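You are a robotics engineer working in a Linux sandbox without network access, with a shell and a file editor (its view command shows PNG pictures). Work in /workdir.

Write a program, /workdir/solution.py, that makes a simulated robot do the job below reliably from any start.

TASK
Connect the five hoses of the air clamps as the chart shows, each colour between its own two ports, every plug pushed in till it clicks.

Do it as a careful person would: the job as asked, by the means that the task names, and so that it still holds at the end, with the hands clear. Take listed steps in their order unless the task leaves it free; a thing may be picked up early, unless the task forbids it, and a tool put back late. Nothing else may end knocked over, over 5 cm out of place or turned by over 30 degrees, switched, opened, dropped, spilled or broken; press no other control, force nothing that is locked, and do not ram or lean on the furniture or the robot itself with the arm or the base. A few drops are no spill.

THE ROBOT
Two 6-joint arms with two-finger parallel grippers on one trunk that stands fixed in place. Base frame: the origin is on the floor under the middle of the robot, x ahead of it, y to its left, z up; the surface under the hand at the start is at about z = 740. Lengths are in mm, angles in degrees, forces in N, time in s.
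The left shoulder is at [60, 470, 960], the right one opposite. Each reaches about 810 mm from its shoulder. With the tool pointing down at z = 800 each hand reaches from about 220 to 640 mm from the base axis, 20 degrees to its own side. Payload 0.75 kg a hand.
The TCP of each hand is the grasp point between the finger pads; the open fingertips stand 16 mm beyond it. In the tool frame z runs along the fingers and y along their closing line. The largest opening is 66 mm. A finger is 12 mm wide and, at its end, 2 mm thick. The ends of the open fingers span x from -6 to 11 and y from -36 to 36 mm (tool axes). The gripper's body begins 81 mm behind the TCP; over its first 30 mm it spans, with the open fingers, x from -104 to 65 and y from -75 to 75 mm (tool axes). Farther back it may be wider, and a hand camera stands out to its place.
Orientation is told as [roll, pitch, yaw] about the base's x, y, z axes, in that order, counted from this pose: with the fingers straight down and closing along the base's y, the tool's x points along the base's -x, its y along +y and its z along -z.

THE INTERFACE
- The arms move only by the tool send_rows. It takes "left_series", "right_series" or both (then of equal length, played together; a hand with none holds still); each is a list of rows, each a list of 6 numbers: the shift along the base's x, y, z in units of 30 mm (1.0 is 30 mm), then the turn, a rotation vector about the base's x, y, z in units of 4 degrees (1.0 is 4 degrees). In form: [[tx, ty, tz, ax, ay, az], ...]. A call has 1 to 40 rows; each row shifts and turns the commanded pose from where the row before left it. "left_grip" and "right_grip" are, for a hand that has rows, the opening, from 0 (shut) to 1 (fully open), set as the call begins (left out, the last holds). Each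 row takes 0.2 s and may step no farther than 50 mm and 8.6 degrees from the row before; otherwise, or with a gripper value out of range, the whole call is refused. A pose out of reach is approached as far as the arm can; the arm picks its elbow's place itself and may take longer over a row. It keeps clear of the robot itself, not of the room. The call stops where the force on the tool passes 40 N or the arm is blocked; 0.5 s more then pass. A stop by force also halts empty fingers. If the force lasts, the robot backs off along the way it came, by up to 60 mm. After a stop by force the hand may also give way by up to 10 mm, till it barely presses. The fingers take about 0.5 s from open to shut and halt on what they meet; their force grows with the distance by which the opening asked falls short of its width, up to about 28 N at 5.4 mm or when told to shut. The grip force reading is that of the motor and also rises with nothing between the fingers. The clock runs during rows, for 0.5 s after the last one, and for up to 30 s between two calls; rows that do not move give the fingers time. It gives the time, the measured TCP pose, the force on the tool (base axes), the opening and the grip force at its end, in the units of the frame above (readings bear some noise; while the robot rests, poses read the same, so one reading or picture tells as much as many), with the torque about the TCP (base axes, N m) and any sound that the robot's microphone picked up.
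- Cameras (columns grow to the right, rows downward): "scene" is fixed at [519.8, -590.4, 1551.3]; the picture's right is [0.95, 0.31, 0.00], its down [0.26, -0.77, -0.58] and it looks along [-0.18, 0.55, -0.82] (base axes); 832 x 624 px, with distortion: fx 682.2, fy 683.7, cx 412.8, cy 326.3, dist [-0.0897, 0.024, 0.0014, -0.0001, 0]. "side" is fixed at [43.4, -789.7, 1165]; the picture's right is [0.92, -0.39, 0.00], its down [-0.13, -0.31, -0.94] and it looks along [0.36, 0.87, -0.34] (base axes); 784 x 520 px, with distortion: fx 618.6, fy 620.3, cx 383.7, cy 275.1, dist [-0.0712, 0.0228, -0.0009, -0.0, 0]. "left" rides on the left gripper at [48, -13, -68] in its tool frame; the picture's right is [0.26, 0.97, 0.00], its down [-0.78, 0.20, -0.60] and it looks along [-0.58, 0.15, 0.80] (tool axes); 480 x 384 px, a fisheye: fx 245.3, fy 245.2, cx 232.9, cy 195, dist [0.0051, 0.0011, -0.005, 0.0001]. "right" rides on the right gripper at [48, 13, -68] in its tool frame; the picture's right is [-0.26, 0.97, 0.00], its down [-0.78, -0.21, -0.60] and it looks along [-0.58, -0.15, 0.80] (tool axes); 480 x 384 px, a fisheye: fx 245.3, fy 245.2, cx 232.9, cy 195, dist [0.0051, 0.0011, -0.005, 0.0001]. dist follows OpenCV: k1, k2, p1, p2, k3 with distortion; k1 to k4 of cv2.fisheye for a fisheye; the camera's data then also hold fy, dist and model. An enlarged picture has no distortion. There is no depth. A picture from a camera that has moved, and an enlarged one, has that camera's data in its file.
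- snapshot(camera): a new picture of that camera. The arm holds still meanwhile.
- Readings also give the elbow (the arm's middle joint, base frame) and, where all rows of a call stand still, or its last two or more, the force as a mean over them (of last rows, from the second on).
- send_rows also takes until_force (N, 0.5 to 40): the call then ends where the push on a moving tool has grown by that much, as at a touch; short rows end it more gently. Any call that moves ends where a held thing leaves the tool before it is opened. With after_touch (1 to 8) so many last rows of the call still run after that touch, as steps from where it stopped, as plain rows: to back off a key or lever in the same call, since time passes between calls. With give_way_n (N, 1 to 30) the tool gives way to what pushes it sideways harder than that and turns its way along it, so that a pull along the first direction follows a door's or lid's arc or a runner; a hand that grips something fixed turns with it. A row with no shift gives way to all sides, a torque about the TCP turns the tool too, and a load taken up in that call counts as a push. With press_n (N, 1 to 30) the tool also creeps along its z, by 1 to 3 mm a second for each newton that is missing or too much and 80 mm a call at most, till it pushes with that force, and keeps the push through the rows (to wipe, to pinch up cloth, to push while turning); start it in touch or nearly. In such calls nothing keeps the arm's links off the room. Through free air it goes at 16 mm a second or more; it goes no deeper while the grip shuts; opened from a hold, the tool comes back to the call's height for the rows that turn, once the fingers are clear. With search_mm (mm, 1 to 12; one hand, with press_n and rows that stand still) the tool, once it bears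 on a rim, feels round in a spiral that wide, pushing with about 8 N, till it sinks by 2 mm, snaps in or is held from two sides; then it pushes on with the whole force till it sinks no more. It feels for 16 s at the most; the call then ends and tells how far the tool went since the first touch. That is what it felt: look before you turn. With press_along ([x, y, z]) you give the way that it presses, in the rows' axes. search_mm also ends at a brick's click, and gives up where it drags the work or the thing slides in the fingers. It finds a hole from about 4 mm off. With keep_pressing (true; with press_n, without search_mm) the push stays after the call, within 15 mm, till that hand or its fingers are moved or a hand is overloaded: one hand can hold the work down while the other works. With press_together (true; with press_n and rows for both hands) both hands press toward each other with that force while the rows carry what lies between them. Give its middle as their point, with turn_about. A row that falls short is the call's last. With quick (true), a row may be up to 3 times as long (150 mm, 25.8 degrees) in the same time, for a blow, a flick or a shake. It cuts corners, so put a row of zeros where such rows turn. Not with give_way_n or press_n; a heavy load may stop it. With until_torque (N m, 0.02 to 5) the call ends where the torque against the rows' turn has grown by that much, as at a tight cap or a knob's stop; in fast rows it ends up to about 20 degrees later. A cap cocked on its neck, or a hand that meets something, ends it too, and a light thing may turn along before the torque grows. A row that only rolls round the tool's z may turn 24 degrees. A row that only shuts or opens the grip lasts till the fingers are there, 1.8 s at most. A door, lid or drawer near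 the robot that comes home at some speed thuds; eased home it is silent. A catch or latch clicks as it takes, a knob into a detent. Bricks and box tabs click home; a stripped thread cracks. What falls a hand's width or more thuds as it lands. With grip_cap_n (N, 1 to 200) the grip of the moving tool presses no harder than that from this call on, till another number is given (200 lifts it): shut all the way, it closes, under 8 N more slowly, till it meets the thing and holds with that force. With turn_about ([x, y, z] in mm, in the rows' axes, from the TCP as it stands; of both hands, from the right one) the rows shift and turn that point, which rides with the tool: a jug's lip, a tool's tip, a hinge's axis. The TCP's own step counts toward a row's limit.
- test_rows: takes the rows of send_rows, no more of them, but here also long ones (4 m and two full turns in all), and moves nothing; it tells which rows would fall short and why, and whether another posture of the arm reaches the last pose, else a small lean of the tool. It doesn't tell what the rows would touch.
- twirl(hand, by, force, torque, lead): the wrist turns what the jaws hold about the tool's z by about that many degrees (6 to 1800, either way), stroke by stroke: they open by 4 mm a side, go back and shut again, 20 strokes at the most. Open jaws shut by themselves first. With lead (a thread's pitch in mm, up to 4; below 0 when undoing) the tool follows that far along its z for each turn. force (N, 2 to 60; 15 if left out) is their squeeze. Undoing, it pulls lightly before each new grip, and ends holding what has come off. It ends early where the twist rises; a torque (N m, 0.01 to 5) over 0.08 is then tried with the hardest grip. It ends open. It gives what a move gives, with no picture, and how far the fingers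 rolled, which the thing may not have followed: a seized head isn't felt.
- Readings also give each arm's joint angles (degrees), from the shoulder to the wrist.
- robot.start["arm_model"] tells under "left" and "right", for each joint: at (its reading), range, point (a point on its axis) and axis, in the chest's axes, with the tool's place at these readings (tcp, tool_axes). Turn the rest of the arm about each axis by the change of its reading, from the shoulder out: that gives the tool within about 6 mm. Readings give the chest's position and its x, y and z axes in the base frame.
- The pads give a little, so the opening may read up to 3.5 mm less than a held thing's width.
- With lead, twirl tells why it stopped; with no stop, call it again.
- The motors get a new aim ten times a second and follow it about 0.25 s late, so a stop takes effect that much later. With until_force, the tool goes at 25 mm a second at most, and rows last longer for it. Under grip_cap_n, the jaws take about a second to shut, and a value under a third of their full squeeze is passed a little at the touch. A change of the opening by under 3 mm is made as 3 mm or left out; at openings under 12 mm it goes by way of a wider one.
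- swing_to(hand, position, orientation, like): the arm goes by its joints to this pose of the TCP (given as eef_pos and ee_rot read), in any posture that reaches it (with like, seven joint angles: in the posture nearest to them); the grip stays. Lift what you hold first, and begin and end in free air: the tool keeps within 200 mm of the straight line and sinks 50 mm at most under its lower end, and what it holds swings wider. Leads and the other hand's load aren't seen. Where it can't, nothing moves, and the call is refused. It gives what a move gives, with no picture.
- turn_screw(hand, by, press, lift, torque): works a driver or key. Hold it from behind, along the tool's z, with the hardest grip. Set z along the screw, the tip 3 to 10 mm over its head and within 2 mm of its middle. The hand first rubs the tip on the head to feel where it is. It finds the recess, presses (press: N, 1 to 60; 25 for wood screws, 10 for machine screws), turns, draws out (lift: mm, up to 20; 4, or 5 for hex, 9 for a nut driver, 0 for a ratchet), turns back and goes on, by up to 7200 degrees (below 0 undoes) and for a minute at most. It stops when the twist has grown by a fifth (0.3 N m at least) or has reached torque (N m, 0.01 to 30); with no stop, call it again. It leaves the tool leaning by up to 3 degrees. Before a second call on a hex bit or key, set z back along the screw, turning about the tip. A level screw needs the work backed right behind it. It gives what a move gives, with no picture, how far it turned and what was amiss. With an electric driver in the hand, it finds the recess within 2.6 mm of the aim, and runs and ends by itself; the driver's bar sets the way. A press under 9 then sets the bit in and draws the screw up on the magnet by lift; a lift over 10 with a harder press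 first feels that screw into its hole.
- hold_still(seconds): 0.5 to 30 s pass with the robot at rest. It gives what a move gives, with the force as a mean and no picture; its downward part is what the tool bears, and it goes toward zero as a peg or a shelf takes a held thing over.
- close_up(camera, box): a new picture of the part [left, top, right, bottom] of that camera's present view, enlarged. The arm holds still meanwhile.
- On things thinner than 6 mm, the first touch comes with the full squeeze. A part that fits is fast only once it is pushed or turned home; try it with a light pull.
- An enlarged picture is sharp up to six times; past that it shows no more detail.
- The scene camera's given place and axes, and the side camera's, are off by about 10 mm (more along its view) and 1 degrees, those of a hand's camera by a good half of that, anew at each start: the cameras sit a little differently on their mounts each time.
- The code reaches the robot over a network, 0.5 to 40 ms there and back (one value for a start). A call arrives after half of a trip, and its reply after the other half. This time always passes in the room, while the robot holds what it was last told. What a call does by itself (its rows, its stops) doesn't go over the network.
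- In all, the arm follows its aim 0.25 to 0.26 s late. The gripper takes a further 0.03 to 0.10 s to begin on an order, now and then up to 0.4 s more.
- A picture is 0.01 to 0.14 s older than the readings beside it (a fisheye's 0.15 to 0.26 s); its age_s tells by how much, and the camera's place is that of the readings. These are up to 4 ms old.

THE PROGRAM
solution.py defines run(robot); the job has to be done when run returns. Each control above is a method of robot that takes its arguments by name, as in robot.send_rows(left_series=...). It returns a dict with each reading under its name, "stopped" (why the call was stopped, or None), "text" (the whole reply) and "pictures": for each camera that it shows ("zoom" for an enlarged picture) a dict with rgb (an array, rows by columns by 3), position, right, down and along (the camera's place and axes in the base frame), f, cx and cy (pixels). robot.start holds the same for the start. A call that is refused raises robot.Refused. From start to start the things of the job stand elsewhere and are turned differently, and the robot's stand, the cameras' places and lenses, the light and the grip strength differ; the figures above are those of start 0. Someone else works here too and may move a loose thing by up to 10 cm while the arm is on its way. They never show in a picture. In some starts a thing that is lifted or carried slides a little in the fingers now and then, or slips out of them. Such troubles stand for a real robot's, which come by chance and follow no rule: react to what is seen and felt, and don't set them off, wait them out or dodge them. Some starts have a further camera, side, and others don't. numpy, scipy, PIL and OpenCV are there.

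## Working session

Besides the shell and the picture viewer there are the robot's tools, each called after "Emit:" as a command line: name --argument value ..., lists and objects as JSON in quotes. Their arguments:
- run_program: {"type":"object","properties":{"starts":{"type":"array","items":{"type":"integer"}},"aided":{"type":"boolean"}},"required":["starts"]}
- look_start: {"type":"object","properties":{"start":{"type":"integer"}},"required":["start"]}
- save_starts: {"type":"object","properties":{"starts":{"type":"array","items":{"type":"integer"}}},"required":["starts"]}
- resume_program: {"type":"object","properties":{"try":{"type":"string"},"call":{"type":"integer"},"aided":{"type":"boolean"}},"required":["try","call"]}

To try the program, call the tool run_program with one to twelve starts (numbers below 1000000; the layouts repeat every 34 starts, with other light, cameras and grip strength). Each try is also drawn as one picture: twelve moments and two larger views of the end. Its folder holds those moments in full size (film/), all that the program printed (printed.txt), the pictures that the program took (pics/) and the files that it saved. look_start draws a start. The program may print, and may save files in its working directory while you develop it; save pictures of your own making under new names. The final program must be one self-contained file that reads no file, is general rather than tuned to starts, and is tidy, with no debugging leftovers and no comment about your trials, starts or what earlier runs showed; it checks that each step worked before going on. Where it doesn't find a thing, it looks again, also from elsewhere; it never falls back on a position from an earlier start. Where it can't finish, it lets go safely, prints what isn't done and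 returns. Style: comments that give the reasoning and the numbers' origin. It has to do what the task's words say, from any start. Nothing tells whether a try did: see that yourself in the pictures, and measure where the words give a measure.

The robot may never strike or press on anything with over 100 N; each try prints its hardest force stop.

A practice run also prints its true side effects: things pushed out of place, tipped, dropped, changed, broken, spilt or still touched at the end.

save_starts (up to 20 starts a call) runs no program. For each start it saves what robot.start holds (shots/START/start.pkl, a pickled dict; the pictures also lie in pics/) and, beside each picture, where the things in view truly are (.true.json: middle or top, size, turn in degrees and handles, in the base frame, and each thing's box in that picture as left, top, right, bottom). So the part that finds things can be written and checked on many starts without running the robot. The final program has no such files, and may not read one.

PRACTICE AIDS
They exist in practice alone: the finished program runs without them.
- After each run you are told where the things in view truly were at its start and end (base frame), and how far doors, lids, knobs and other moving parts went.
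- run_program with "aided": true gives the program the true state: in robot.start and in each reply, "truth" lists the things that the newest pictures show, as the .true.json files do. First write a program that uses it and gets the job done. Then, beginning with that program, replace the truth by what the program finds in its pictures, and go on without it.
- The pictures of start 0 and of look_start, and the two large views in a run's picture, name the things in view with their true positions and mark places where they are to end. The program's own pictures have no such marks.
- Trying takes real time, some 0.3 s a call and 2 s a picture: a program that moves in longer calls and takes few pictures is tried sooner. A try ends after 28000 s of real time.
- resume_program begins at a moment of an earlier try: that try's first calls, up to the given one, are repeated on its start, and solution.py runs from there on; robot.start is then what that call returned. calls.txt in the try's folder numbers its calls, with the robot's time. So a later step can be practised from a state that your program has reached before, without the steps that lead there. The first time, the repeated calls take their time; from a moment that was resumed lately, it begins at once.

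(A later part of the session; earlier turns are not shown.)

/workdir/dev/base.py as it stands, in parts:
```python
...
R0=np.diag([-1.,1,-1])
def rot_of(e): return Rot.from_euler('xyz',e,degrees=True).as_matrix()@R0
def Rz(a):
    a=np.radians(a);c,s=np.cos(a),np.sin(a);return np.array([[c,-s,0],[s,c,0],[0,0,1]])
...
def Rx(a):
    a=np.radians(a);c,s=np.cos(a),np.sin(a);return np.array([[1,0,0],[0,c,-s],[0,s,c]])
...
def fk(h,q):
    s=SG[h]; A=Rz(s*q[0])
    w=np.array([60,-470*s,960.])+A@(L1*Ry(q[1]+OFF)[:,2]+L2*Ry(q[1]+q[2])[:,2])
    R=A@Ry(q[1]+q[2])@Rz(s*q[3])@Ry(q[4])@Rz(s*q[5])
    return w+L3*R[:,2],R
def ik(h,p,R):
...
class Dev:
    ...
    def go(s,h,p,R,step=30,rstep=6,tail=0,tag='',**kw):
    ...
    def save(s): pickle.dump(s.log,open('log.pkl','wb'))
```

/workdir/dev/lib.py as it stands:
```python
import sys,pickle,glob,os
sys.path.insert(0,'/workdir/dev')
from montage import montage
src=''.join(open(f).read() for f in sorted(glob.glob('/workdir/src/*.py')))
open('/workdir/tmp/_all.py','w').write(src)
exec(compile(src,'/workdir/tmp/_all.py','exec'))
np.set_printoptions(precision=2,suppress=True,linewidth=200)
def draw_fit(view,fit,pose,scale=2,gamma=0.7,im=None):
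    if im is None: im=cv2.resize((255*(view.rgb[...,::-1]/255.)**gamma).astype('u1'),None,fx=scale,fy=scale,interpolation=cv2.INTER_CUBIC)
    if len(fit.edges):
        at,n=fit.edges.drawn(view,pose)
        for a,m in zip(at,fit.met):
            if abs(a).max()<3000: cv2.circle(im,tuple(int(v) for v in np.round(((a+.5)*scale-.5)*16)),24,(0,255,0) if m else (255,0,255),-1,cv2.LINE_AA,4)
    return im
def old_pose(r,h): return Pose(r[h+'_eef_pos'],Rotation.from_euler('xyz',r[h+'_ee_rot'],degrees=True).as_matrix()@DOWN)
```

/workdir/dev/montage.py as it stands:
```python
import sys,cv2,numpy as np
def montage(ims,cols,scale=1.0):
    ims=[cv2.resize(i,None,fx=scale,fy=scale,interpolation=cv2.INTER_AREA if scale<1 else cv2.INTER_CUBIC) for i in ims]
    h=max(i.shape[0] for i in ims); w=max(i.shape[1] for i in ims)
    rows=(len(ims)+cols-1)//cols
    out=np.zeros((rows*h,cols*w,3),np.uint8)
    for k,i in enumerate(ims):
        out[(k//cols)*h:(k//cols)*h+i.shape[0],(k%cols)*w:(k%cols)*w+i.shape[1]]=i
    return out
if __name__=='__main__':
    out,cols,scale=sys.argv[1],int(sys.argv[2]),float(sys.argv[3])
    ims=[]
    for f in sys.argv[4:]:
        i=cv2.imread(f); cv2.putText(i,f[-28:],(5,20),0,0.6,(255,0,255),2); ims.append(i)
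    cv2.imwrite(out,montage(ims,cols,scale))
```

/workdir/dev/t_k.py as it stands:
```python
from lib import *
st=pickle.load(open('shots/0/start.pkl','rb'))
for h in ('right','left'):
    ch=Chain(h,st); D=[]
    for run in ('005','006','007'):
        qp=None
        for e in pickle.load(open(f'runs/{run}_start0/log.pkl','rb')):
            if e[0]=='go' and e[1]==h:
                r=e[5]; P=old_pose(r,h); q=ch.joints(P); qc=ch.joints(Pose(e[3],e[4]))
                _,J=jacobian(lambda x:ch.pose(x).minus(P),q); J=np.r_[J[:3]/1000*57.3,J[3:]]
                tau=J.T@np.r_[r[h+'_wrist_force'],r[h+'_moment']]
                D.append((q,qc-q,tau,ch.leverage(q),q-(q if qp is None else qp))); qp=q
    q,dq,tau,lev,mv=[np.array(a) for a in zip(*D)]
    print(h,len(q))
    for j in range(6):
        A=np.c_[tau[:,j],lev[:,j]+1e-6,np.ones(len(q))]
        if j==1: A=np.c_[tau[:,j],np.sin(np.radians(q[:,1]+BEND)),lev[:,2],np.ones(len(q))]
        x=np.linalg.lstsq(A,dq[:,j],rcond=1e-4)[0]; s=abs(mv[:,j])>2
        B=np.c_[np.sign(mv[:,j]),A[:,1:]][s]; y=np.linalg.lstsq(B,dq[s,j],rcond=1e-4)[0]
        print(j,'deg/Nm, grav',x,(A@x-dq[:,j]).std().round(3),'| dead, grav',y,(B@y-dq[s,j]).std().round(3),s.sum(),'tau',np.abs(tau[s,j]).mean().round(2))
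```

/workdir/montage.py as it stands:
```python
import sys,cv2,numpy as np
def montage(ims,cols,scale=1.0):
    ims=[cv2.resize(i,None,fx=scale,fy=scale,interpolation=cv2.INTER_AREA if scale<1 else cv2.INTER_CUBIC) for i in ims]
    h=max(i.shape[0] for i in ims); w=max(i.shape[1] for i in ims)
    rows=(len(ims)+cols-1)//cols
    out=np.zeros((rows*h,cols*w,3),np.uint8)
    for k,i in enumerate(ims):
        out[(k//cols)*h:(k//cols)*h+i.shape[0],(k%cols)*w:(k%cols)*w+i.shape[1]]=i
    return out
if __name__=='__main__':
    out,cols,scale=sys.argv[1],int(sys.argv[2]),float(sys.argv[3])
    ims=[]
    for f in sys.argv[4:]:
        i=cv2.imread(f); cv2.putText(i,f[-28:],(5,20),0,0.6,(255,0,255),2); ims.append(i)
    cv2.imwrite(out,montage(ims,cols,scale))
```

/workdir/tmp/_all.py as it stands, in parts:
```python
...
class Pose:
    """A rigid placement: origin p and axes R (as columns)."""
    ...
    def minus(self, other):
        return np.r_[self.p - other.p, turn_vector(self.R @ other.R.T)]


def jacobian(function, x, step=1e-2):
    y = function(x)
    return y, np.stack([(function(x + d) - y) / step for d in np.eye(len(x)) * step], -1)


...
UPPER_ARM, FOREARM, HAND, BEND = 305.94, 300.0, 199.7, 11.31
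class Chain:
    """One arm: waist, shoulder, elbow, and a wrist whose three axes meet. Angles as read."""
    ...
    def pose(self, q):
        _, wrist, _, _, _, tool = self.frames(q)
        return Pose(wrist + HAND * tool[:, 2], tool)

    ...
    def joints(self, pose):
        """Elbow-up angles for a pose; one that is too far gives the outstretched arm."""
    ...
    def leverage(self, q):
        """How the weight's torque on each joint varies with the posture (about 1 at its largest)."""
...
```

```bash
cd /workdir; cat > /tmp/x.py <<'E'
s=open('dev/t_k.py').read()
s=s.replace("    print(h,len(q))","""    bad=(abs(dq).max(1)>4)|(q[:,4]<8)
    print(h,len(q),'bad',bad.sum())
    for a,b in zip(q[bad],dq[bad]): print(a,b)
    q,dq,tau,lev,mv=[a[~bad] for a in (q,dq,tau,lev,mv)]""")
open('dev/t_k.py','w').write(s)
E
python3 /tmp/x.py; python3 dev/t_k.py
```

```text
right 161 bad 13
[ 19.57  15.65 129.31  14.01   5.42 -14.84] [  0.09   1.14  -0.66 -11.89  -0.85  12.43]
[ 26.91  18.31 125.45 -21.58   7.24  27.69] [ 0.85  0.91 -1.31 -7.88  0.64  8.26]
[ 25.8   11.59 132.95 -33.18   1.85  62.43] [  -9.98    6.9    -0.15  157.53    8.53 -163.33]
[ 33.26  14.95 128.29 -50.97   6.35  86.78] [  -8.62    5.39    0.71  194.48   -0.49 -199.27]
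[ 40.21  18.4  122.11 -50.28  11.51  91.  ] [  -7.82    4.56    1.52 -104.02   -9.17 -259.21]
[ 46.89  24.14 112.19 -45.16  17.74  91.11] [ -6.69   2.89   3.13 -20.65 -11.67  18.43]
[ 52.32  30.46 100.28 -39.37  24.62  89.08] [ -5.78   1.63   4.77  -8.5  -12.23   7.23]
[ 55.97  36.83  88.52 -35.22  30.8   86.85] [ -5.06   0.28   6.34  -4.72 -12.52   4.41]
[ 59.13  43.99  74.65 -31.39  37.93  84.19] [ -4.54  -0.93   8.17  -2.73 -13.07   3.31]
[ 61.36  51.41  60.46 -28.65  44.95  81.85] [ -4.24  -2.65  10.82  -1.62 -14.02   2.86]
[ 57.74  10.91 108.67 -35.51  52.71  75.78] [ -6.92  -2.28   8.33  -1.2  -12.28   0.54]
[ 40.19 -12.87 110.76  -3.61  85.15  37.98] [-9.93 -1.26  6.07  3.61 -7.85 -7.72]
[ 40.16 -12.89 110.64  -3.57  85.51  37.92] [-9.9  -1.23  6.19  3.57 -8.21 -7.66]
0 deg/Nm, grav [-0.19  0.    0.02] 0.254 | dead, grav [ 0.24 -0.   -0.02] 0.178 37 tau 0.86
1 deg/Nm, grav [-0.38 -1.22  2.21 -0.48] 0.611 | dead, grav [ 0.76 -1.2   0.29  1.04] 0.274 39 tau 0.47
2 deg/Nm, grav [-0.24 -2.91  1.09] 0.463 | dead, grav [ 0.82 -3.2   1.3 ] 0.483 38 tau 2.5
3 deg/Nm, grav [ 0.47  4.65 -0.77] 0.45 | dead, grav [ 0.32  1.86 -0.11] 0.674 30 tau 0.22
4 deg/Nm, grav [0.12 1.55 0.58] 0.486 | dead, grav [0.41 0.54 0.65] 0.338 39 tau 1.51
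5 deg/Nm, grav [-4.18 -0.   -0.35] 0.589 | dead, grav [0.64 0.   0.03] 0.811 28 tau 0.08
left 56 bad 14
[ 59.26  56.62  51.7  -32.21  68.86  89.88] [-0.17  2.06 -4.54  0.91  2.04 -1.17]
[ 19.12  15.44 129.6   18.38   5.36 -20.02] [  0.58   1.35  -0.97 -16.47  -0.78  17.86]
[ 26.95  17.72 126.06 -19.31   7.19  25.31] [  0.83   1.5   -1.94 -10.21   0.71  10.73]
[ 34.06  20.74 120.31 -30.97  11.61  42.46] [ 0.77  1.68 -2.19 -4.85  1.02  5.61]
[ 25.84  11.4  133.26 -29.85   1.56  59.25] [  -9.98    7.09   -0.48  154.27    8.79 -160.17]
[ 33.42  14.28 128.44 -46.41   6.33  82.28] [  -8.74    6.06    0.54  190.03   -0.49 -194.85]
[ 40.23  17.97 122.29 -48.74  11.33  89.41] [  -7.81    5.      1.32 -105.06   -9.   -258.1 ]
[ 47.01  23.7  112.2  -44.17  17.71  90.01] [ -6.8    3.35   3.08 -21.55 -11.62  19.46]
[ 52.54  30.23 100.59 -39.32  24.22  89.17] [ -5.98   1.88   4.41  -8.52 -11.8    7.11]
[ 55.89  36.6   88.75 -34.89  30.32  86.45] [ -4.96   0.53   6.06  -5.02 -12.02   4.79]
[ 58.99  43.74  75.06 -31.17  37.4   83.89] [ -4.39  -0.65   7.71  -2.93 -12.51   3.59]
[ 61.08  50.84  61.2  -28.29  44.21  81.27] [ -3.95  -2.04  10.02  -1.96 -13.24   3.42]
[ 57.56  10.74 109.18 -35.05  52.62  75.7 ] [ -6.72  -2.08   7.79  -1.65 -12.18   0.62]
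[ 40.38 -12.67 110.82  -3.4   85.01  38.25] [-10.08  -1.43   5.99   3.4   -7.71  -7.95]
0 deg/Nm, grav [0.14 0.   0.26] 0.27 | dead, grav [0.05 0.   0.12] 0.267 32 tau 0.72
1 deg/Nm, grav [-0.2   1.02 -2.4   2.99] 0.44 | dead, grav [ 0.42 -0.15 -0.77  1.93] 0.326 35 tau 0.45
2 deg/Nm, grav [-0.58 -1.36  0.25] 0.697 | dead, grav [ 0.91 -2.8   1.  ] 0.751 35 tau 2.2
3 deg/Nm, grav [ 2.2   1.23 -0.84] 0.893 | dead, grav [ 0.76  0.98 -0.67] 0.838 25 tau 0.2
4 deg/Nm, grav [ 0.59  3.18 -0.45] 0.804 | dead, grav [0.6  0.89 0.31] 0.573 34 tau 1.36
5 deg/Nm, grav [-4.47  0.    0.64] 1.068 | dead, grav [0.81 0.   0.88] 1.069 22 tau 0.1
```

```bash
cd /workdir; cat > dev/t_k2.py <<'E'
from lib import *
st=pickle.load(open('shots/0/start.pkl','rb'))
h='right'; ch=Chain(h,st); D=[]
for e in pickle.load(open(f'runs/005_start0/log.pkl','rb')):
    if e[0]=='go' and e[1]==h and e[2]:
        r=e[5]; P=old_pose(r,h); q=ch.joints(P); qc=ch.joints(Pose(e[3],e[4]))
        _,J=jacobian(lambda x:ch.pose(x).minus(P),q); J=np.r_[J[:3]/1000*57.3,J[3:]]
        D.append((qc-q,J.T@np.r_[r[h+'_wrist_force'],r[h+'_moment']]))
dq,tau=[np.array(a) for a in zip(*D)]
for j in range(6):
    x=np.polyfit(dq[:,j],tau[:,j],1); print(j,'Nm/rad',x[0]*57.3,'centre',-x[1]/x[0],'corr',np.corrcoef(dq[:,j],tau[:,j])[0,1].round(2),'tau range',np.percentile(tau[:,j],[5,95]),'dq',np.percentile(dq[:,j],[5,95]))
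E
python3 dev/t_k2.py
```

```text
0 Nm/rad -59.098455636165106 centre -0.04166788466911345 corr -0.41 tau range [-1.18  1.22] dq [-0.4   0.39]
1 Nm/rad -48.866948526349304 centre 0.7476879795733025 corr -0.57 tau range [-0.96  2.2 ] dq [-0.77  0.9 ]
2 Nm/rad -280.3174431786717 centre -1.4997183704385437 corr -0.95 tau range [-2.62  2.85] dq [-2.05 -0.93]
3 Nm/rad 74.10244015411023 centre 0.7806009830398983 corr 0.62 tau range [-0.41  0.47] dq [0.62 1.04]
4 Nm/rad 239.73932340766888 centre 0.7998381057266748 corr 0.48 tau range [-1.76  1.68] dq [0.61 1.06]
5 Nm/rad -10.026086689104377 centre -0.5584074085889464 corr -0.81 tau range [-0.09  0.1 ] dq [-1.02 -0.12]
```

```bash
cd /workdir; cat > dev/t_k2.py <<'E'
from lib import *
st=pickle.load(open('shots/0/start.pkl','rb'))
for mode in ('pos','full'):
  for runs in (('005',),('005','006','007')):
    A=[];b=[]
    for run in runs:
      for e in pickle.load(open(f'runs/{run}_start0/log.pkl','rb')):
        if e[0]=='go' and (e[2] or run=='007'):
            h=e[1]; ch=Chain(h,st)
            r=e[5]; P=old_pose(r,h); q=ch.joints(P); qc=ch.joints(Pose(e[3],e[4]))
            if abs(qc-q).max()>3 or q[4]<15: continue
            _,J=jacobian(lambda x:ch.pose(x).minus(P),q); J=np.r_[J[:3]/1000*57.3,J[3:]]
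            G=np.linalg.pinv(J[:3].T) if mode=='pos' else np.linalg.pinv(J.T)[:3]
            lev=ch.leverage(q); lev[1]=np.sin(np.radians(q[1]+BEND))
            A.append(np.c_[-G*np.radians(qc-q),G[:,1:5]*lev[1:5],G[:,1]*lev[2],G[:,1:3]]); b.append(r[h+'_wrist_force'])
    A=np.concatenate(A);b=np.concatenate(b)
    x=np.linalg.lstsq(np.r_[A,np.eye(A.shape[1])*1e-3],np.r_[b,np.zeros(A.shape[1])],rcond=None)[0]; print(mode,runs,x,(A@x-b).std())
E
python3 dev/t_k2.py
```

```text
pos ('005',) [ 75.8  103.09 376.64 472.69 190.46  -0.   -48.2   13.23  14.78  11.56  12.79  27.1  -19.7 ] 1.5468290973475955
pos ('005', '006', '007') [ 99.2  107.24 220.69  65.41 171.91  -0.    -5.02  10.34 -12.55  -6.94  -4.84   8.39 -11.64] 2.319383984957676
full ('005',) [  48.23  136.52  120.04 -119.75   58.63   43.52  -15.75   -6.5    -1.88    2.58   -7.55   19.46    2.44] 1.1197750190009599
full ('005', '006', '007') [ 36.01 111.14  55.45   1.73 -21.17   1.23  -0.52  -2.23   0.83  -0.63  -6.01   6.79   1.1 ] 2.361433209400747
```

```bash
cd /workdir; cat > dev/e4.py <<'E'
def run(robot):
    d=Dev(robot); rng=np.random.default_rng(1)
    def gq(h,q,**kw):
        q0=ik(h,*d.cur[h]); n=int(np.ceil(max(abs(q-q0).max()/3.5,1)))
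        rows=[];p0,Rc=d.cur[h]
        for k in range(1,n+1):
            p,R=fk(h,q0+(q-q0)*k/n); rows.append(list((p-p0)/30)+list(Rot.from_matrix(R@Rc.T).as_rotvec(degrees=True)/4)); p0,Rc=p,R
        rows+=[[0]*6]*2
        for k in range(0,len(rows),40): r=robot.send_rows(**{h+'_series':rows[k:k+40]})
        d.cur[h]=(p0,Rc); d.log.append(('go',h,kw.get('tag',''),p0,Rc,{k:v for k,v in r.items() if k!='pictures'}))
    for h,sg in (('right',-1),('left',1)):
        o='left' if h=='right' else 'right'
        d.go(o,[300,-sg*400,1000],[0,0,0])
        n=0
        while n<22:
            p=np.array([rng.uniform(280,430),sg*rng.uniform(-100,420),rng.uniform(860,900)])
            R=Rz(rng.uniform(-90,90))@Rx(rng.uniform(-15,15))@rot_of([0,-rng.uniform(10,30),0])
            q=ik(h,p,R)
            if q is None or q[1]>62 or q[4]<30 or q[4]>115 or abs(q[5])>160 or abs(q[3])>70: continue
            n+=1
            s=rng.choice([-1,1],6)*np.array([2,2,2,4,4,4])
            gq(h,q-s); gq(h,q,tag='a'); gq(h,q+s); gq(h,q,tag='b')
        gq(h,ik(h,np.array([300,sg*400,1000.]),R0))
    d.save()
E
cat dev/base.py dev/e4.py > solution.py
```

```text
(no output)
```

Emit:
run_program --starts '[0,1]'

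```text
start 0: the program ran to its end; ended at 475 s after 190 calls; force stops 0; side effects: none; picture: runs/008_start0/film.png
truly, at the start (base frame, mm): green air hose middle [317.0, -69.0, 744.0]; green hose plug middle [308.0, 167.0, 747.0], turned -44.0 degrees; green hose plug middle [327.0, -305.0, 747.0], turned 23.0 degrees; red air hose middle [330.0, 148.0, 744.0]; red hose plug middle [327.0, 384.0, 747.0], turned -35.0 degrees; red hose plug middle [332.0, -88.0, 747.0], turned -88.0 degrees; yellow air hose middle [448.0, -116.0, 744.0]; yellow hose plug middle [485.0, 117.0, 747.0], turned 136.0 degrees; yellow hose plug middle [411.0, -349.0, 747.0], turned 114.0 degrees; blue air hose middle [421.0, 107.0, 746.0]; blue hose plug middle [456.0, 340.0, 747.0], turned 71.0 degrees; blue hose plug middle [375.0, -124.0, 747.0], turned -20.0 degrees; white air hose middle [421.0, 16.0, 745.0]; white hose plug middle [402.0, 251.0, 747.0], turned 4.0 degrees; white hose plug middle [421.0, -219.0, 747.0], turned 178.0 degrees; hose chart middle [693.0, -35.0, 963.0], turned -90.0 degrees
truly, at the end (base frame, mm): green air hose middle [317.0, -69.0, 744.0]; green hose plug middle [308.0, 167.0, 747.0], turned -44.0 degrees; green hose plug middle [327.0, -305.0, 747.0], turned 23.0 degrees; red air hose middle [330.0, 148.0, 744.0]; red hose plug middle [327.0, 384.0, 747.0], turned -35.0 degrees; red hose plug middle [332.0, -88.0, 747.0], turned -88.0 degrees; yellow air hose middle [448.0, -116.0, 744.0]; yellow hose plug middle [485.0, 117.0, 747.0], turned 136.0 degrees; yellow hose plug middle [411.0, -349.0, 747.0], turned 114.0 degrees; blue air hose middle [421.0, 107.0, 746.0]; blue hose plug middle [456.0, 340.0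, 747.0], turned 71.0 degrees; blue hose plug middle [375.0, -124.0, 747.0], turned -20.0 degrees; white air hose middle [421.0, 16.0, 745.0]; white hose plug middle [402.0, 251.0, 747.0], turned 4.0 degrees; white hose plug middle [421.0, -219.0, 747.0], turned 178.0 degrees; wooden riser middle [335.0, -640.0, 746.0], turned -90.0 degrees

start 1: the program ran to its end; ended at 479 s after 190 calls; force stops 0; side effects: none; picture: runs/008_start1/film.png
truly, at the start (base frame, mm): green air hose middle [352.0, -187.0, 744.0]; green hose plug middle [328.0, 48.0, 747.0], turned -41.0 degrees; green hose plug middle [375.0, -422.0, 747.0], turned 26.0 degrees; red air hose middle [368.0, -33.0, 744.0]; red hose plug middle [343.0, 202.0, 747.0], turned -30.0 degrees; red hose plug middle [392.0, -268.0, 747.0], turned -83.0 degrees; yellow air hose middle [438.0, -173.0, 744.0]; yellow hose plug middle [432.0, 63.0, 747.0], turned 157.0 degrees; yellow hose plug middle [444.0, -409.0, 747.0], turned 155.0 degrees; blue air hose middle [459.0, -73.0, 744.0]; blue hose plug middle [441.0, 162.0, 747.0], turned -44.0 degrees; blue hose plug middle [477.0, -308.0, 747.0], turned -28.0 degrees; white air hose middle [518.0, -41.0, 744.0]; white hose plug middle [501.0, 195.0, 747.0], turned -43.0 degrees; white hose plug middle [535.0, -276.0, 747.0], turned 25.0 degrees; hose chart middle [743.0, -85.0, 963.0], turned -90.0 degrees
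truly, at the end (base frame, mm): green air hose middle [352.0, -187.0, 744.0]; green hose plug middle [328.0, 48.0, 747.0], turned -41.0 degrees; green hose plug middle [375.0, -422.0, 747.0], turned 26.0 degrees; red air hose middle [368.0, -33.0, 744.0]; red hose plug middle [343.0, 202.0, 747.0], turned -30.0 degrees; red hose plug middle [392.0, -268.0, 747.0], turned -83.0 degrees; yellow air hose middle [438.0, -173.0, 744.0]; yellow hose plug middle [432.0, 63.0, 747.0], turned 157.0 degrees; yellow hose plug middle [444.0, -409.0, 747.0], turned 155.0 degrees; blue air hose middle [459.0, -73.0, 744.0]; blue hose plug middle [441.0, 162.0, 747.0], turned -44.0 degrees; blue hose plug middle [477.0, -308.0, 747.0], turned -28.0 degrees; white air hose middle [518.0, -41.0, 744.0]; white hose plug middle [501.0, 195.0, 747.0], turned -43.0 degrees; white hose plug middle [535.0, -276.0, 747.0], turned 25.0 degrees; wooden riser middle [385.0, -690.0, 746.0], turned -90.0 degrees
```

```bash
cd /workdir && ls -R src dev | head -50 && cat src/a_geom.py && cat dev/base.py
```

```text
dev:
a1.py
base.py
cal1.py
e1.py
e2.py
e3.py
e4.py
fing1.py
fing2.py
geo1.py
geo2.py
lib.py
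montage.py
sfm.py
t_back.py
t_k.py
t_k2.py
t_rail.py
t_rail2.py

src:
a_geom.py
b_vision.py
import cv2
import numpy as np
from scipy.spatial.transform import Rotation

# ---------------------------------------------------------------- geometry

def unit(v):
    return v / np.linalg.norm(v, axis=-1, keepdims=True)


def turn(vector):
    """Rotation matrix of a rotation vector in degrees."""
    return cv2.Rodrigues(np.radians(np.asarray(vector, float)))[0]


def turn_vector(matrix):
    return Rotation.from_matrix(matrix).as_rotvec(degrees=True)


def rot_x(a):
    c, s = np.cos(np.radians(a)), np.sin(np.radians(a))
    return np.array([[1, 0, 0], [0, c, -s], [0, s, c]])


def rot_y(a):
    c, s = np.cos(np.radians(a)), np.sin(np.radians(a))
    return np.array([[c, 0, s], [0, 1, 0], [-s, 0, c]])


def rot_z(a):
    c, s = np.cos(np.radians(a)), np.sin(np.radians(a))
    return np.array([[c, -s, 0], [s, c, 0], [0, 0, 1]])


def wrap(angle):
    return (angle + 180) % 360 - 180


def nearest_rotation(matrix):
    u, _, v = np.linalg.svd(matrix)
    return u @ v


class Pose:
    """A rigid placement: origin p and axes R (as columns)."""

    def __init__(self, p=(0, 0, 0), R=np.eye(3)):
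        self.p, self.R = np.array(p, float), np.array(R, float)

    def __matmul__(self, other):
        return Pose(self.p + self.R @ other.p, self.R @ other.R)

    def __call__(self, points):
        return np.asarray(points, float) @ self.R.T + self.p

    def inv(self):
        return Pose(-self.R.T @ self.p, self.R.T)

    def shifted(self, by):
        return Pose(self.p + by, self.R)

    def nudged(self, by):
        """Shifted by by[:3] and turned by by[3:] about its own origin, in the outer axes."""
        return Pose(self.p + by[:3], turn(by[3:]) @ self.R)

    def minus(self, other):
        return np.r_[self.p - other.p, turn_vector(self.R @ other.R.T)]


def jacobian(function, x, step=1e-2):
    y = function(x)
    return y, np.stack([(function(x + d) - y) / step for d in np.eye(len(x)) * step], -1)


# -------------------------------------------------------------- kinematics

DOWN = np.diag([-1.0, 1, -1])     # tool axes at orientation [0, 0, 0]
SIDE = {"left": 1, "right": -1}
# Link lengths, and the upper arm's built-in bend, as the points of arm_model give them.
UPPER_ARM, FOREARM, HAND, BEND = 305.94, 300.0, 199.7, 11.31


class Chain:
    """One arm: waist, shoulder, elbow, and a wrist whose three axes meet. Angles as read."""

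    def __init__(self, hand, start):
        model = start["arm_model"][hand]
        self.sign = -SIDE[hand]
        self.shoulder = np.add(model["point"][1], start["chest position"])
        self.limits = np.delete(np.array(model["range"]), 2, 0)

    def frames(self, q):
        """Elbow, wrist and the axes of the waist, forearm, rolled forearm and tool."""
        waist = rot_z(self.sign * q[0])
        forearm = waist @ rot_y(q[1] + q[2])
        rolled = forearm @ rot_z(self.sign * q[3])
        elbow = self.shoulder + UPPER_ARM * waist @ rot_y(q[1] + BEND)[:, 2]
        wrist = elbow + FOREARM * forearm[:, 2]
        return elbow, wrist, waist, forearm, rolled, rolled @ rot_y(q[4]) @ rot_z(self.sign * q[5])

    def pose(self, q):
        _, wrist, _, _, _, tool = self.frames(q)
        return Pose(wrist + HAND * tool[:, 2], tool)

    def stretch(self, pose):
        return np.linalg.norm(pose.p - HAND * pose.R[:, 2] - self.shoulder)

    def joints(self, pose):
        """Elbow-up angles for a pose; one that is too far gives the outstretched arm."""
        w = pose.p - HAND * pose.R[:, 2] - self.shoulder
        d = np.clip(np.linalg.norm(w), 50, UPPER_ARM + FOREARM - 1e-3)
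        azimuth = np.degrees(np.arctan2(w[1], w[0]))
        slope = np.degrees(np.arctan2(np.hypot(w[0], w[1]), w[2]))
        upper = slope - np.degrees(np.arccos((UPPER_ARM**2 + d * d - FOREARM**2) / (2 * UPPER_ARM * d)))
        fore = slope + np.degrees(np.arccos((FOREARM**2 + d * d - UPPER_ARM**2) / (2 * FOREARM * d)))
        m = (rot_z(azimuth) @ rot_y(fore)).T @ pose.R
        roll, bend, spin = np.degrees([np.arctan2(m[1, 2], m[0, 2]), np.arccos(np.clip(m[2, 2], -1, 1)),
                                       np.arctan2(m[2, 1], -m[2, 0])])
        return np.array([self.sign * azimuth, upper - BEND, fore - upper + BEND,
                         self.sign * roll, bend, self.sign * spin])

    def leverage(self, q):
        """How the weight's torque on each joint varies with the posture (about 1 at its largest)."""
        _, _, waist, forearm, rolled, tool = self.frames(q)
        hand = np.cross(tool[:, 2], [0, 0, -1])
        fore = np.sin(np.radians(q[1] + q[2])) + 0.3 * hand @ waist[:, 1]
        return np.array([0, 0.5 * np.sin(np.radians(q[1] + BEND)) + 0.3 * fore, fore,
                         self.sign * hand @ forearm[:, 2], hand @ rolled[:, 1], 0])
import numpy as np, time, os, sys, pickle
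from scipy.spatial.transform import Rotation as Rot
R0=np.diag([-1.,1,-1])
def rot_of(e): return Rot.from_euler('xyz',e,degrees=True).as_matrix()@R0
def Rz(a):
    a=np.radians(a);c,s=np.cos(a),np.sin(a);return np.array([[c,-s,0],[s,c,0],[0,0,1]])
def Ry(a):
    a=np.radians(a);c,s=np.cos(a),np.sin(a);return np.array([[c,0,s],[0,1,0],[-s,0,c]])
def Rx(a):
    a=np.radians(a);c,s=np.cos(a),np.sin(a);return np.array([[1,0,0],[0,c,-s],[0,s,c]])
SG={'left':-1,'right':1}
L1,L2,L3,OFF=305.94,300.,199.7,11.31
def fk(h,q):
    s=SG[h]; A=Rz(s*q[0])
    w=np.array([60,-470*s,960.])+A@(L1*Ry(q[1]+OFF)[:,2]+L2*Ry(q[1]+q[2])[:,2])
    R=A@Ry(q[1]+q[2])@Rz(s*q[3])@Ry(q[4])@Rz(s*q[5])
    return w+L3*R[:,2],R
def ik(h,p,R):
    s=SG[h]; w=p-L3*R[:,2]-np.array([60,-470*s,960.])
    az=np.degrees(np.arctan2(w[1],w[0])); r=np.hypot(w[0],w[1]); d=np.hypot(r,w[2])
    if d>L1+L2: return None
    el=np.degrees(np.arctan2(r,w[2]))
    a=np.degrees(np.arccos((L1**2+d*d-L2**2)/(2*L1*d))); b=np.degrees(np.arccos((L2**2+d*d-L1**2)/(2*L2*d)))
    q2=el-a-OFF; q3=el+b-q2
    M=(Rz(az)@Ry(q2+q3)).T@R
    q5=np.degrees(np.arccos(np.clip(M[2,2],-1,1))); q4=np.degrees(np.arctan2(M[1,2],M[0,2])); q6=np.degrees(np.arctan2(M[2,1],-M[2,0]))
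    return np.array([s*az,q2,q3,s*q4,q5,s*q6])
class Dev:
    def __init__(s,robot):
        s.r=robot; st=robot.start; s.last=st; s.log=[]
        s.cur={h:(np.array(st[h+'_eef_pos']),rot_of(st[h+'_ee_rot'])) for h in ['left','right']}
    def pose(s,h): return np.array(s.last[h+'_eef_pos']),rot_of(s.last[h+'_ee_rot'])
    def go(s,h,p,R,step=30,rstep=6,tail=0,tag='',**kw):
        p=np.array(p,float); R=np.array(R,float)
        if R.ndim==1: R=rot_of(R)
        p0,Rc=s.cur[h]
        dv=Rot.from_matrix(R@Rc.T).as_rotvec(degrees=True)
        n=int(max(1,np.ceil(np.linalg.norm(p-p0)/step),np.ceil(np.linalg.norm(dv)/rstep)))
        rows=[list((p-p0)/n/30)+list(dv/n/4)]*n+[[0]*6]*tail
        r=s.r.send_rows(**{h+'_series':rows},**kw)
        s.cur[h]=(p,R); s.last=r
        s.log.append(('go',h,tag,p,R,{k:v for k,v in r.items() if k!='pictures'}))
        return r
    def pic(s,cam,box=None,tag=''):
        r=s.r.snapshot(camera=cam) if box is None else s.r.close_up(camera=cam,box=box)
        p=r['pictures'][cam if box is None else 'zoom']
        s.log.append(('pic',cam,tag,box,p,r.get('truth'),{k:v for k,v in s.last.items() if k!='pictures'}))
        return p
    def save(s): pickle.dump(s.log,open('log.pkl','wb'))
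```

```bash
cd /workdir && cat src/b_vision.py && cat dev/lib.py && cat dev/t_rail.py && cat dev/e4.py
```

```text
# ------------------------------------------------- pictures and edge models

class View:
    """A picture with its lens. Points and rays are in the camera's axes (right, down, along)."""

    def __init__(self, picture):
        self.rgb = picture["rgb"]
        self.f = np.array([picture["f"], picture.get("fy", picture["f"])])
        self.centre = np.array([picture["cx"], picture["cy"]])
        self.fisheye = np.array(picture["dist"]) if picture.get("model") == "fisheye" else None
        self.stated = Pose(picture["position"], nearest_rotation(
            np.stack([picture["right"], picture["down"], picture["along"]], 1)))
        self.size = np.array(self.rgb.shape[1::-1])
        # The 10 keeps the grain of dark parts from counting as contrast.
        self.smooth = cv2.GaussianBlur(self.rgb.astype(np.float32), (0, 0), 0.7) + 10

    def project(self, points):
        xy, z = points[..., :2], points[..., 2:]
        if self.fisheye is None:
            return xy / np.maximum(z, 1e-3) * self.f + self.centre
        r = np.linalg.norm(xy, axis=-1, keepdims=True) + 1e-9
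        a = np.minimum(np.arctan2(r, z), 1.5)
        k = self.fisheye
        a2 = a * a
        return xy / r * a * (1 + a2 * (k[0] + a2 * (k[1] + a2 * (k[2] + a2 * k[3])))) * self.f + self.centre

    def rays(self, pixels):
        xy = (np.asarray(pixels, float) - self.centre) / self.f
        if self.fisheye is None:
            return unit(np.concatenate([xy, np.ones_like(xy[..., :1])], -1))
        r = np.linalg.norm(xy, axis=-1, keepdims=True) + 1e-9
        a, k = r, self.fisheye
        for _ in range(5):
            a2 = a * a
            a = r / (1 + a2 * (k[0] + a2 * (k[1] + a2 * (k[2] + a2 * k[3]))))
        return np.concatenate([xy / r * np.sin(a), np.cos(a)], -1)

    def shows(self, pixels, margin=2):
        inside = ((pixels >= margin) & (pixels < self.size - margin - 1)).all(-1)
        if self.fisheye is not None:      # the lens's circle ends at about 62 degrees
            inside &= np.linalg.norm((pixels - self.centre) / self.f, axis=-1) < 1.04
        return inside


def sample(image, pixels):
    """Bilinear values of an image at pixels of any shape."""
    flat = pixels.reshape(-1, 2).astype(np.float32)
    count = len(flat)
    grid = np.concatenate([flat, np.zeros((-count % 512, 2), np.float32)]).reshape(-1, 512, 2)
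    values = cv2.remap(image, grid, None, cv2.INTER_LINEAR, borderMode=cv2.BORDER_REPLICATE)
    return values.reshape((-1,) + image.shape[2:])[:count].reshape(pixels.shape[:-1] + image.shape[2:])


class Edges:
    """Points on a thing's edges. Each has a tangent, a way across the edge, and the colour mix
    (weights on log r, g, b) that rises that way; a mix of zeros stands for any change."""

    def __init__(self, points=(), tangents=(), across=(), mix=(), tag=()):
        self.points = np.reshape(points, (-1, 3)).astype(float)
        self.tangents, self.across, self.mix = (
            np.broadcast_to(np.reshape(a, (-1, 3)), self.points.shape).astype(float) for a in (tangents, across, mix))
        self.tag = np.broadcast_to(tag, len(self.points))

    @staticmethod
    def line(a, b, across, mix, count, tag=0):
        a, b = np.array(a, float), np.array(b, float)
        return Edges(a + np.outer((np.arange(count) + 0.5) / count, b - a), unit(b - a), across, mix, tag)

    @staticmethod
    def join(parts):
        return Edges(*(np.concatenate([getattr(e, name) for e in parts])
                       for name in ("points", "tangents", "across", "mix", "tag")))

    def __getitem__(self, keep):
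        return Edges(self.points[keep], self.tangents[keep], self.across[keep], self.mix[keep], self.tag[keep])

    def __len__(self):
        return len(self.points)

    def drawn(self, view, pose):
        """Pixels, and the unit normals in the picture, of the thing at this pose in the camera's frame."""
        at = view.project(pose(self.points))
        along = unit(view.project(pose(self.points + 0.2 * self.tangents)) - at + 1e-9)
        normal = np.stack([-along[:, 1], along[:, 0]], 1)
        way = ((view.project(pose(self.points + 0.2 * self.across)) - at) * normal).sum(1)
        return at, normal * np.where(way < 0, -1, 1)[:, None]


def mixed(change, mix):
    """A relative change of r, g and b (points, ..., 3) as the rise of each point's colour mix."""
    rise = np.einsum("n...c,nc->n...", change, mix)
    free = ~mix.any(1)
    rise[free] = np.linalg.norm(change[free], axis=-1) / 1.5
    return rise


def placement_scores(view, edges, pose, shifts, gap=1.0, full=0.25):
    """For each shift (camera's axes) of the thing from `pose`, the mean rise across its edges,
    each capped at `full`: 1 is a perfect match. A wider gap (px) forgives a coarser grid."""
    image = np.log(cv2.GaussianBlur(view.smooth, (0, 0), 0.6 * gap))
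    step = gap * edges.drawn(view, pose)[1][:, None]
    at = view.project(pose(edges.points)[:, None] + shifts)
    rise = mixed(sample(image, at + step) - sample(image, at - step), edges.mix)
    return (np.clip(rise / full, -0.5, 1) * view.shows(at)).mean(0)


def lattice(*axes):
    return np.stack(np.meshgrid(*axes, indexing="ij"), -1).reshape(-1, len(axes))


class Fit:
    """Result of fit_edges: the values x, their information from the picture alone, and which edges were met."""


def fit_edges(view, edges_at, pose_at, x, prior, prior_information, radii, floor=0.06):
    """Fits values x so that the edges_at(x), placed at pose_at(x), lie on the picture's edges.
    Each round seeks along the normals within a smaller radius (px)."""
    x = np.array(x, float)
    result = Fit()
    for radius in radii:
        edges = edges_at(x)
        result.x, result.edges, result.met = x, edges, np.zeros(len(edges), bool)
        result.information = np.zeros((len(x), len(x)))
        if not len(edges):
            break
        at, normal = edges.drawn(view, pose_at(x))
        steps = np.arange(-radius - 0.5, radius + 1, 0.5)
        line = at[:, None] + steps[None, :, None] * normal[:, None]
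        ahead, behind = sample(view.smooth, line + normal[:, None]), sample(view.smooth, line - normal[:, None])
        # Dividing by one level for the whole line frees the rise from the exposure without shifting its peak.
        rise = mixed((ahead - behind) * 2 / (ahead + behind).mean(1, keepdims=True), edges.mix) * view.shows(line)
        low, mid, high = rise[:, :-2], rise[:, 1:-1], rise[:, 2:]
        peaks = (mid >= low) & (mid > high) & (mid > floor)
        merit = peaks * np.minimum(mid, 6 * floor) * np.exp(-0.5 * (steps[1:-1] / (0.8 * radius)) ** 2)
        pick = (np.arange(len(edges)), merit.argmax(1))
        bend = np.minimum(low[pick] - 2 * mid[pick] + high[pick], -1e-6)
        offset = steps[1:-1][pick[1]] + 0.25 * np.clip((low[pick] - high[pick]) / bend, -1, 1)
        seen = at + offset[:, None] * normal
        trust = (merit[pick] > 0) * np.minimum(mid[pick] / (2.5 * floor), 1)
        scale = max(0.35 * radius, 0.6)
        for _ in range(3):
            miss, slope = jacobian(lambda v: ((view.project(pose_at(v)(edges.points)) - seen) * normal).sum(1), x)
            weight = trust / (1 + (miss / scale) ** 2) ** 2 / scale**2
            result.information = slope.T @ (weight[:, None] * slope)
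            x = x - np.linalg.solve(result.information + prior_information,
                                    slope.T @ (weight * miss) + prior_information @ (x - prior))
        result.x, result.miss, result.seen = x, miss, seen
        result.met = (trust > 0) & (np.abs(miss) < 1.5 * scale)
    return result
import sys,pickle,glob,os
sys.path.insert(0,'/workdir/dev')
from montage import montage
src=''.join(open(f).read() for f in sorted(glob.glob('/workdir/src/*.py')))
open('/workdir/tmp/_all.py','w').write(src)
exec(compile(src,'/workdir/tmp/_all.py','exec'))
np.set_printoptions(precision=2,suppress=True,linewidth=200)
def draw_fit(view,fit,pose,scale=2,gamma=0.7,im=None):
    if im is None: im=cv2.resize((255*(view.rgb[...,::-1]/255.)**gamma).astype('u1'),None,fx=scale,fy=scale,interpolation=cv2.INTER_CUBIC)
    if len(fit.edges):
        at,n=fit.edges.drawn(view,pose)
        for a,m in zip(at,fit.met):
            if abs(a).max()<3000: cv2.circle(im,tuple(int(v) for v in np.round(((a+.5)*scale-.5)*16)),24,(0,255,0) if m else (255,0,255),-1,cv2.LINE_AA,4)
    return im
def old_pose(r,h): return Pose(r[h+'_eef_pos'],Rotation.from_euler('xyz',r[h+'_ee_rot'],degrees=True).as_matrix()@DOWN)
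from lib import *
PY=[350,280,185,92,46,0,-46,-92,-230,-300]
def rail_edges(lx=17.8,z0=13.5,z1=26.5,hw=15,rr=4.7):
    parts=[]
    for k,y in enumerate(PY):
        mix=(1,0,0) if abs(y)<100 else (0,0,1)
        parts+=[Edges.line((lx,y-hw+1,z0),(lx,y+hw-1,z0),(0,0,1),mix,8,1),Edges.line((lx,y-hw+1,z1),(lx,y+hw-1,z1),(0,0,-1),mix,8,2),
          Edges.line((lx,y-hw,z0+1),(lx,y-hw,z1-1),(0,1,0),mix,5,3),Edges.line((lx,y+hw,z0+1),(lx,y+hw,z1-1),(0,-1,0),mix,5,3)]
        a=np.radians(np.arange(0,360,18)+9); o=np.stack([0*a,np.cos(a),np.sin(a)],1)
        parts.append(Edges(o*rr+[0,y,0],np.cross(o,[1,0,0]),o,(1,0,-1),4))
    parts.append(Edges.line((15,-400,-40),(15,450,-40),(0,0,1),(1,-1,0),85,5))
    return Edges.join(parts)
RE=rail_edges()
def fit_rail(v,cam,radii=(6,4,2,1.5),E=RE):
    pose_at=lambda x:cam.nudged(x).inv()
    e=E[v.shows(v.project(cam.inv()(E.points)))]
    f=fit_edges(v,lambda x:e,pose_at,np.zeros(6),np.zeros(6),np.diag([.01]*3+[.3]*3),radii)
    return f,cam.nudged(f.x)
if __name__=='__main__':
    L=pickle.load(open('runs/006_start0/log.pkl','rb'))
    E=[e for e in L if e[0]=='pic' and e[2]=='sv']
    C,A,X=pickle.load(open('tmp/sfm2.pkl','rb')); C=C/0.9578
    res={k:[] for k in range(1,6)}; ims=[]; out=[]
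    for i,e in enumerate(E):
        v=View(e[4]); f,c=fit_rail(v,Pose(C[i],A[i]),E=RE[RE.tag<5]); out.append((c.p,c.R))
        f2=fit_edges(v,lambda x:RE[v.shows(v.project(c.inv()(RE.points)))],lambda x:c.nudged(x).inv(),np.zeros(6),np.zeros(6),np.eye(6)*1e6,(5,))
        at,n=f2.edges.drawn(v,c.inv()); at2=v.project(c.inv()(f2.edges.points+f2.edges.across)); mm=((at2-at)*n).sum(1)
        for k in res: res[k]+=list((-f2.miss/mm)[f2.met&(f2.edges.tag==k)])
        if i%6==0: print(i,f.x,f.met.sum(),len(f.met))
        if i in (0,5,9,13,39,43,51,74): ims.append(draw_fit(v,f2,c.inv(),1))
    for k in res: print(k,len(res[k]),np.median(res[k]),np.std(res[k]))
    cv2.imwrite('tmp/a.png',montage(ims,4))
    pickle.dump(out,open('tmp/cams006.pkl','wb'))
def run(robot):
    d=Dev(robot); rng=np.random.default_rng(1)
    def gq(h,q,**kw):
        q0=ik(h,*d.cur[h]); n=int(np.ceil(max(abs(q-q0).max()/3.5,1)))
        rows=[];p0,Rc=d.cur[h]
        for k in range(1,n+1):
            p,R=fk(h,q0+(q-q0)*k/n); rows.append(list((p-p0)/30)+list(Rot.from_matrix(R@Rc.T).as_rotvec(degrees=True)/4)); p0,Rc=p,R
        rows+=[[0]*6]*2
        for k in range(0,len(rows),40): r=robot.send_rows(**{h+'_series':rows[k:k+40]})
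        d.cur[h]=(p0,Rc); d.log.append(('go',h,kw.get('tag',''),p0,Rc,{k:v for k,v in r.items() if k!='pictures'}))
    for h,sg in (('right',-1),('left',1)):
        o='left' if h=='right' else 'right'
        d.go(o,[300,-sg*400,1000],[0,0,0])
        n=0
        while n<22:
            p=np.array([rng.uniform(280,430),sg*rng.uniform(-100,420),rng.uniform(860,900)])
            R=Rz(rng.uniform(-90,90))@Rx(rng.uniform(-15,15))@rot_of([0,-rng.uniform(10,30),0])
            q=ik(h,p,R)
            if q is None or q[1]>62 or q[4]<30 or q[4]>115 or abs(q[5])>160 or abs(q[3])>70: continue
            n+=1
            s=rng.choice([-1,1],6)*np.array([2,2,2,4,4,4])
            gq(h,q-s); gq(h,q,tag='a'); gq(h,q+s); gq(h,q,tag='b')
        gq(h,ik(h,np.array([300,sg*400,1000.]),R0))
    d.save()
```

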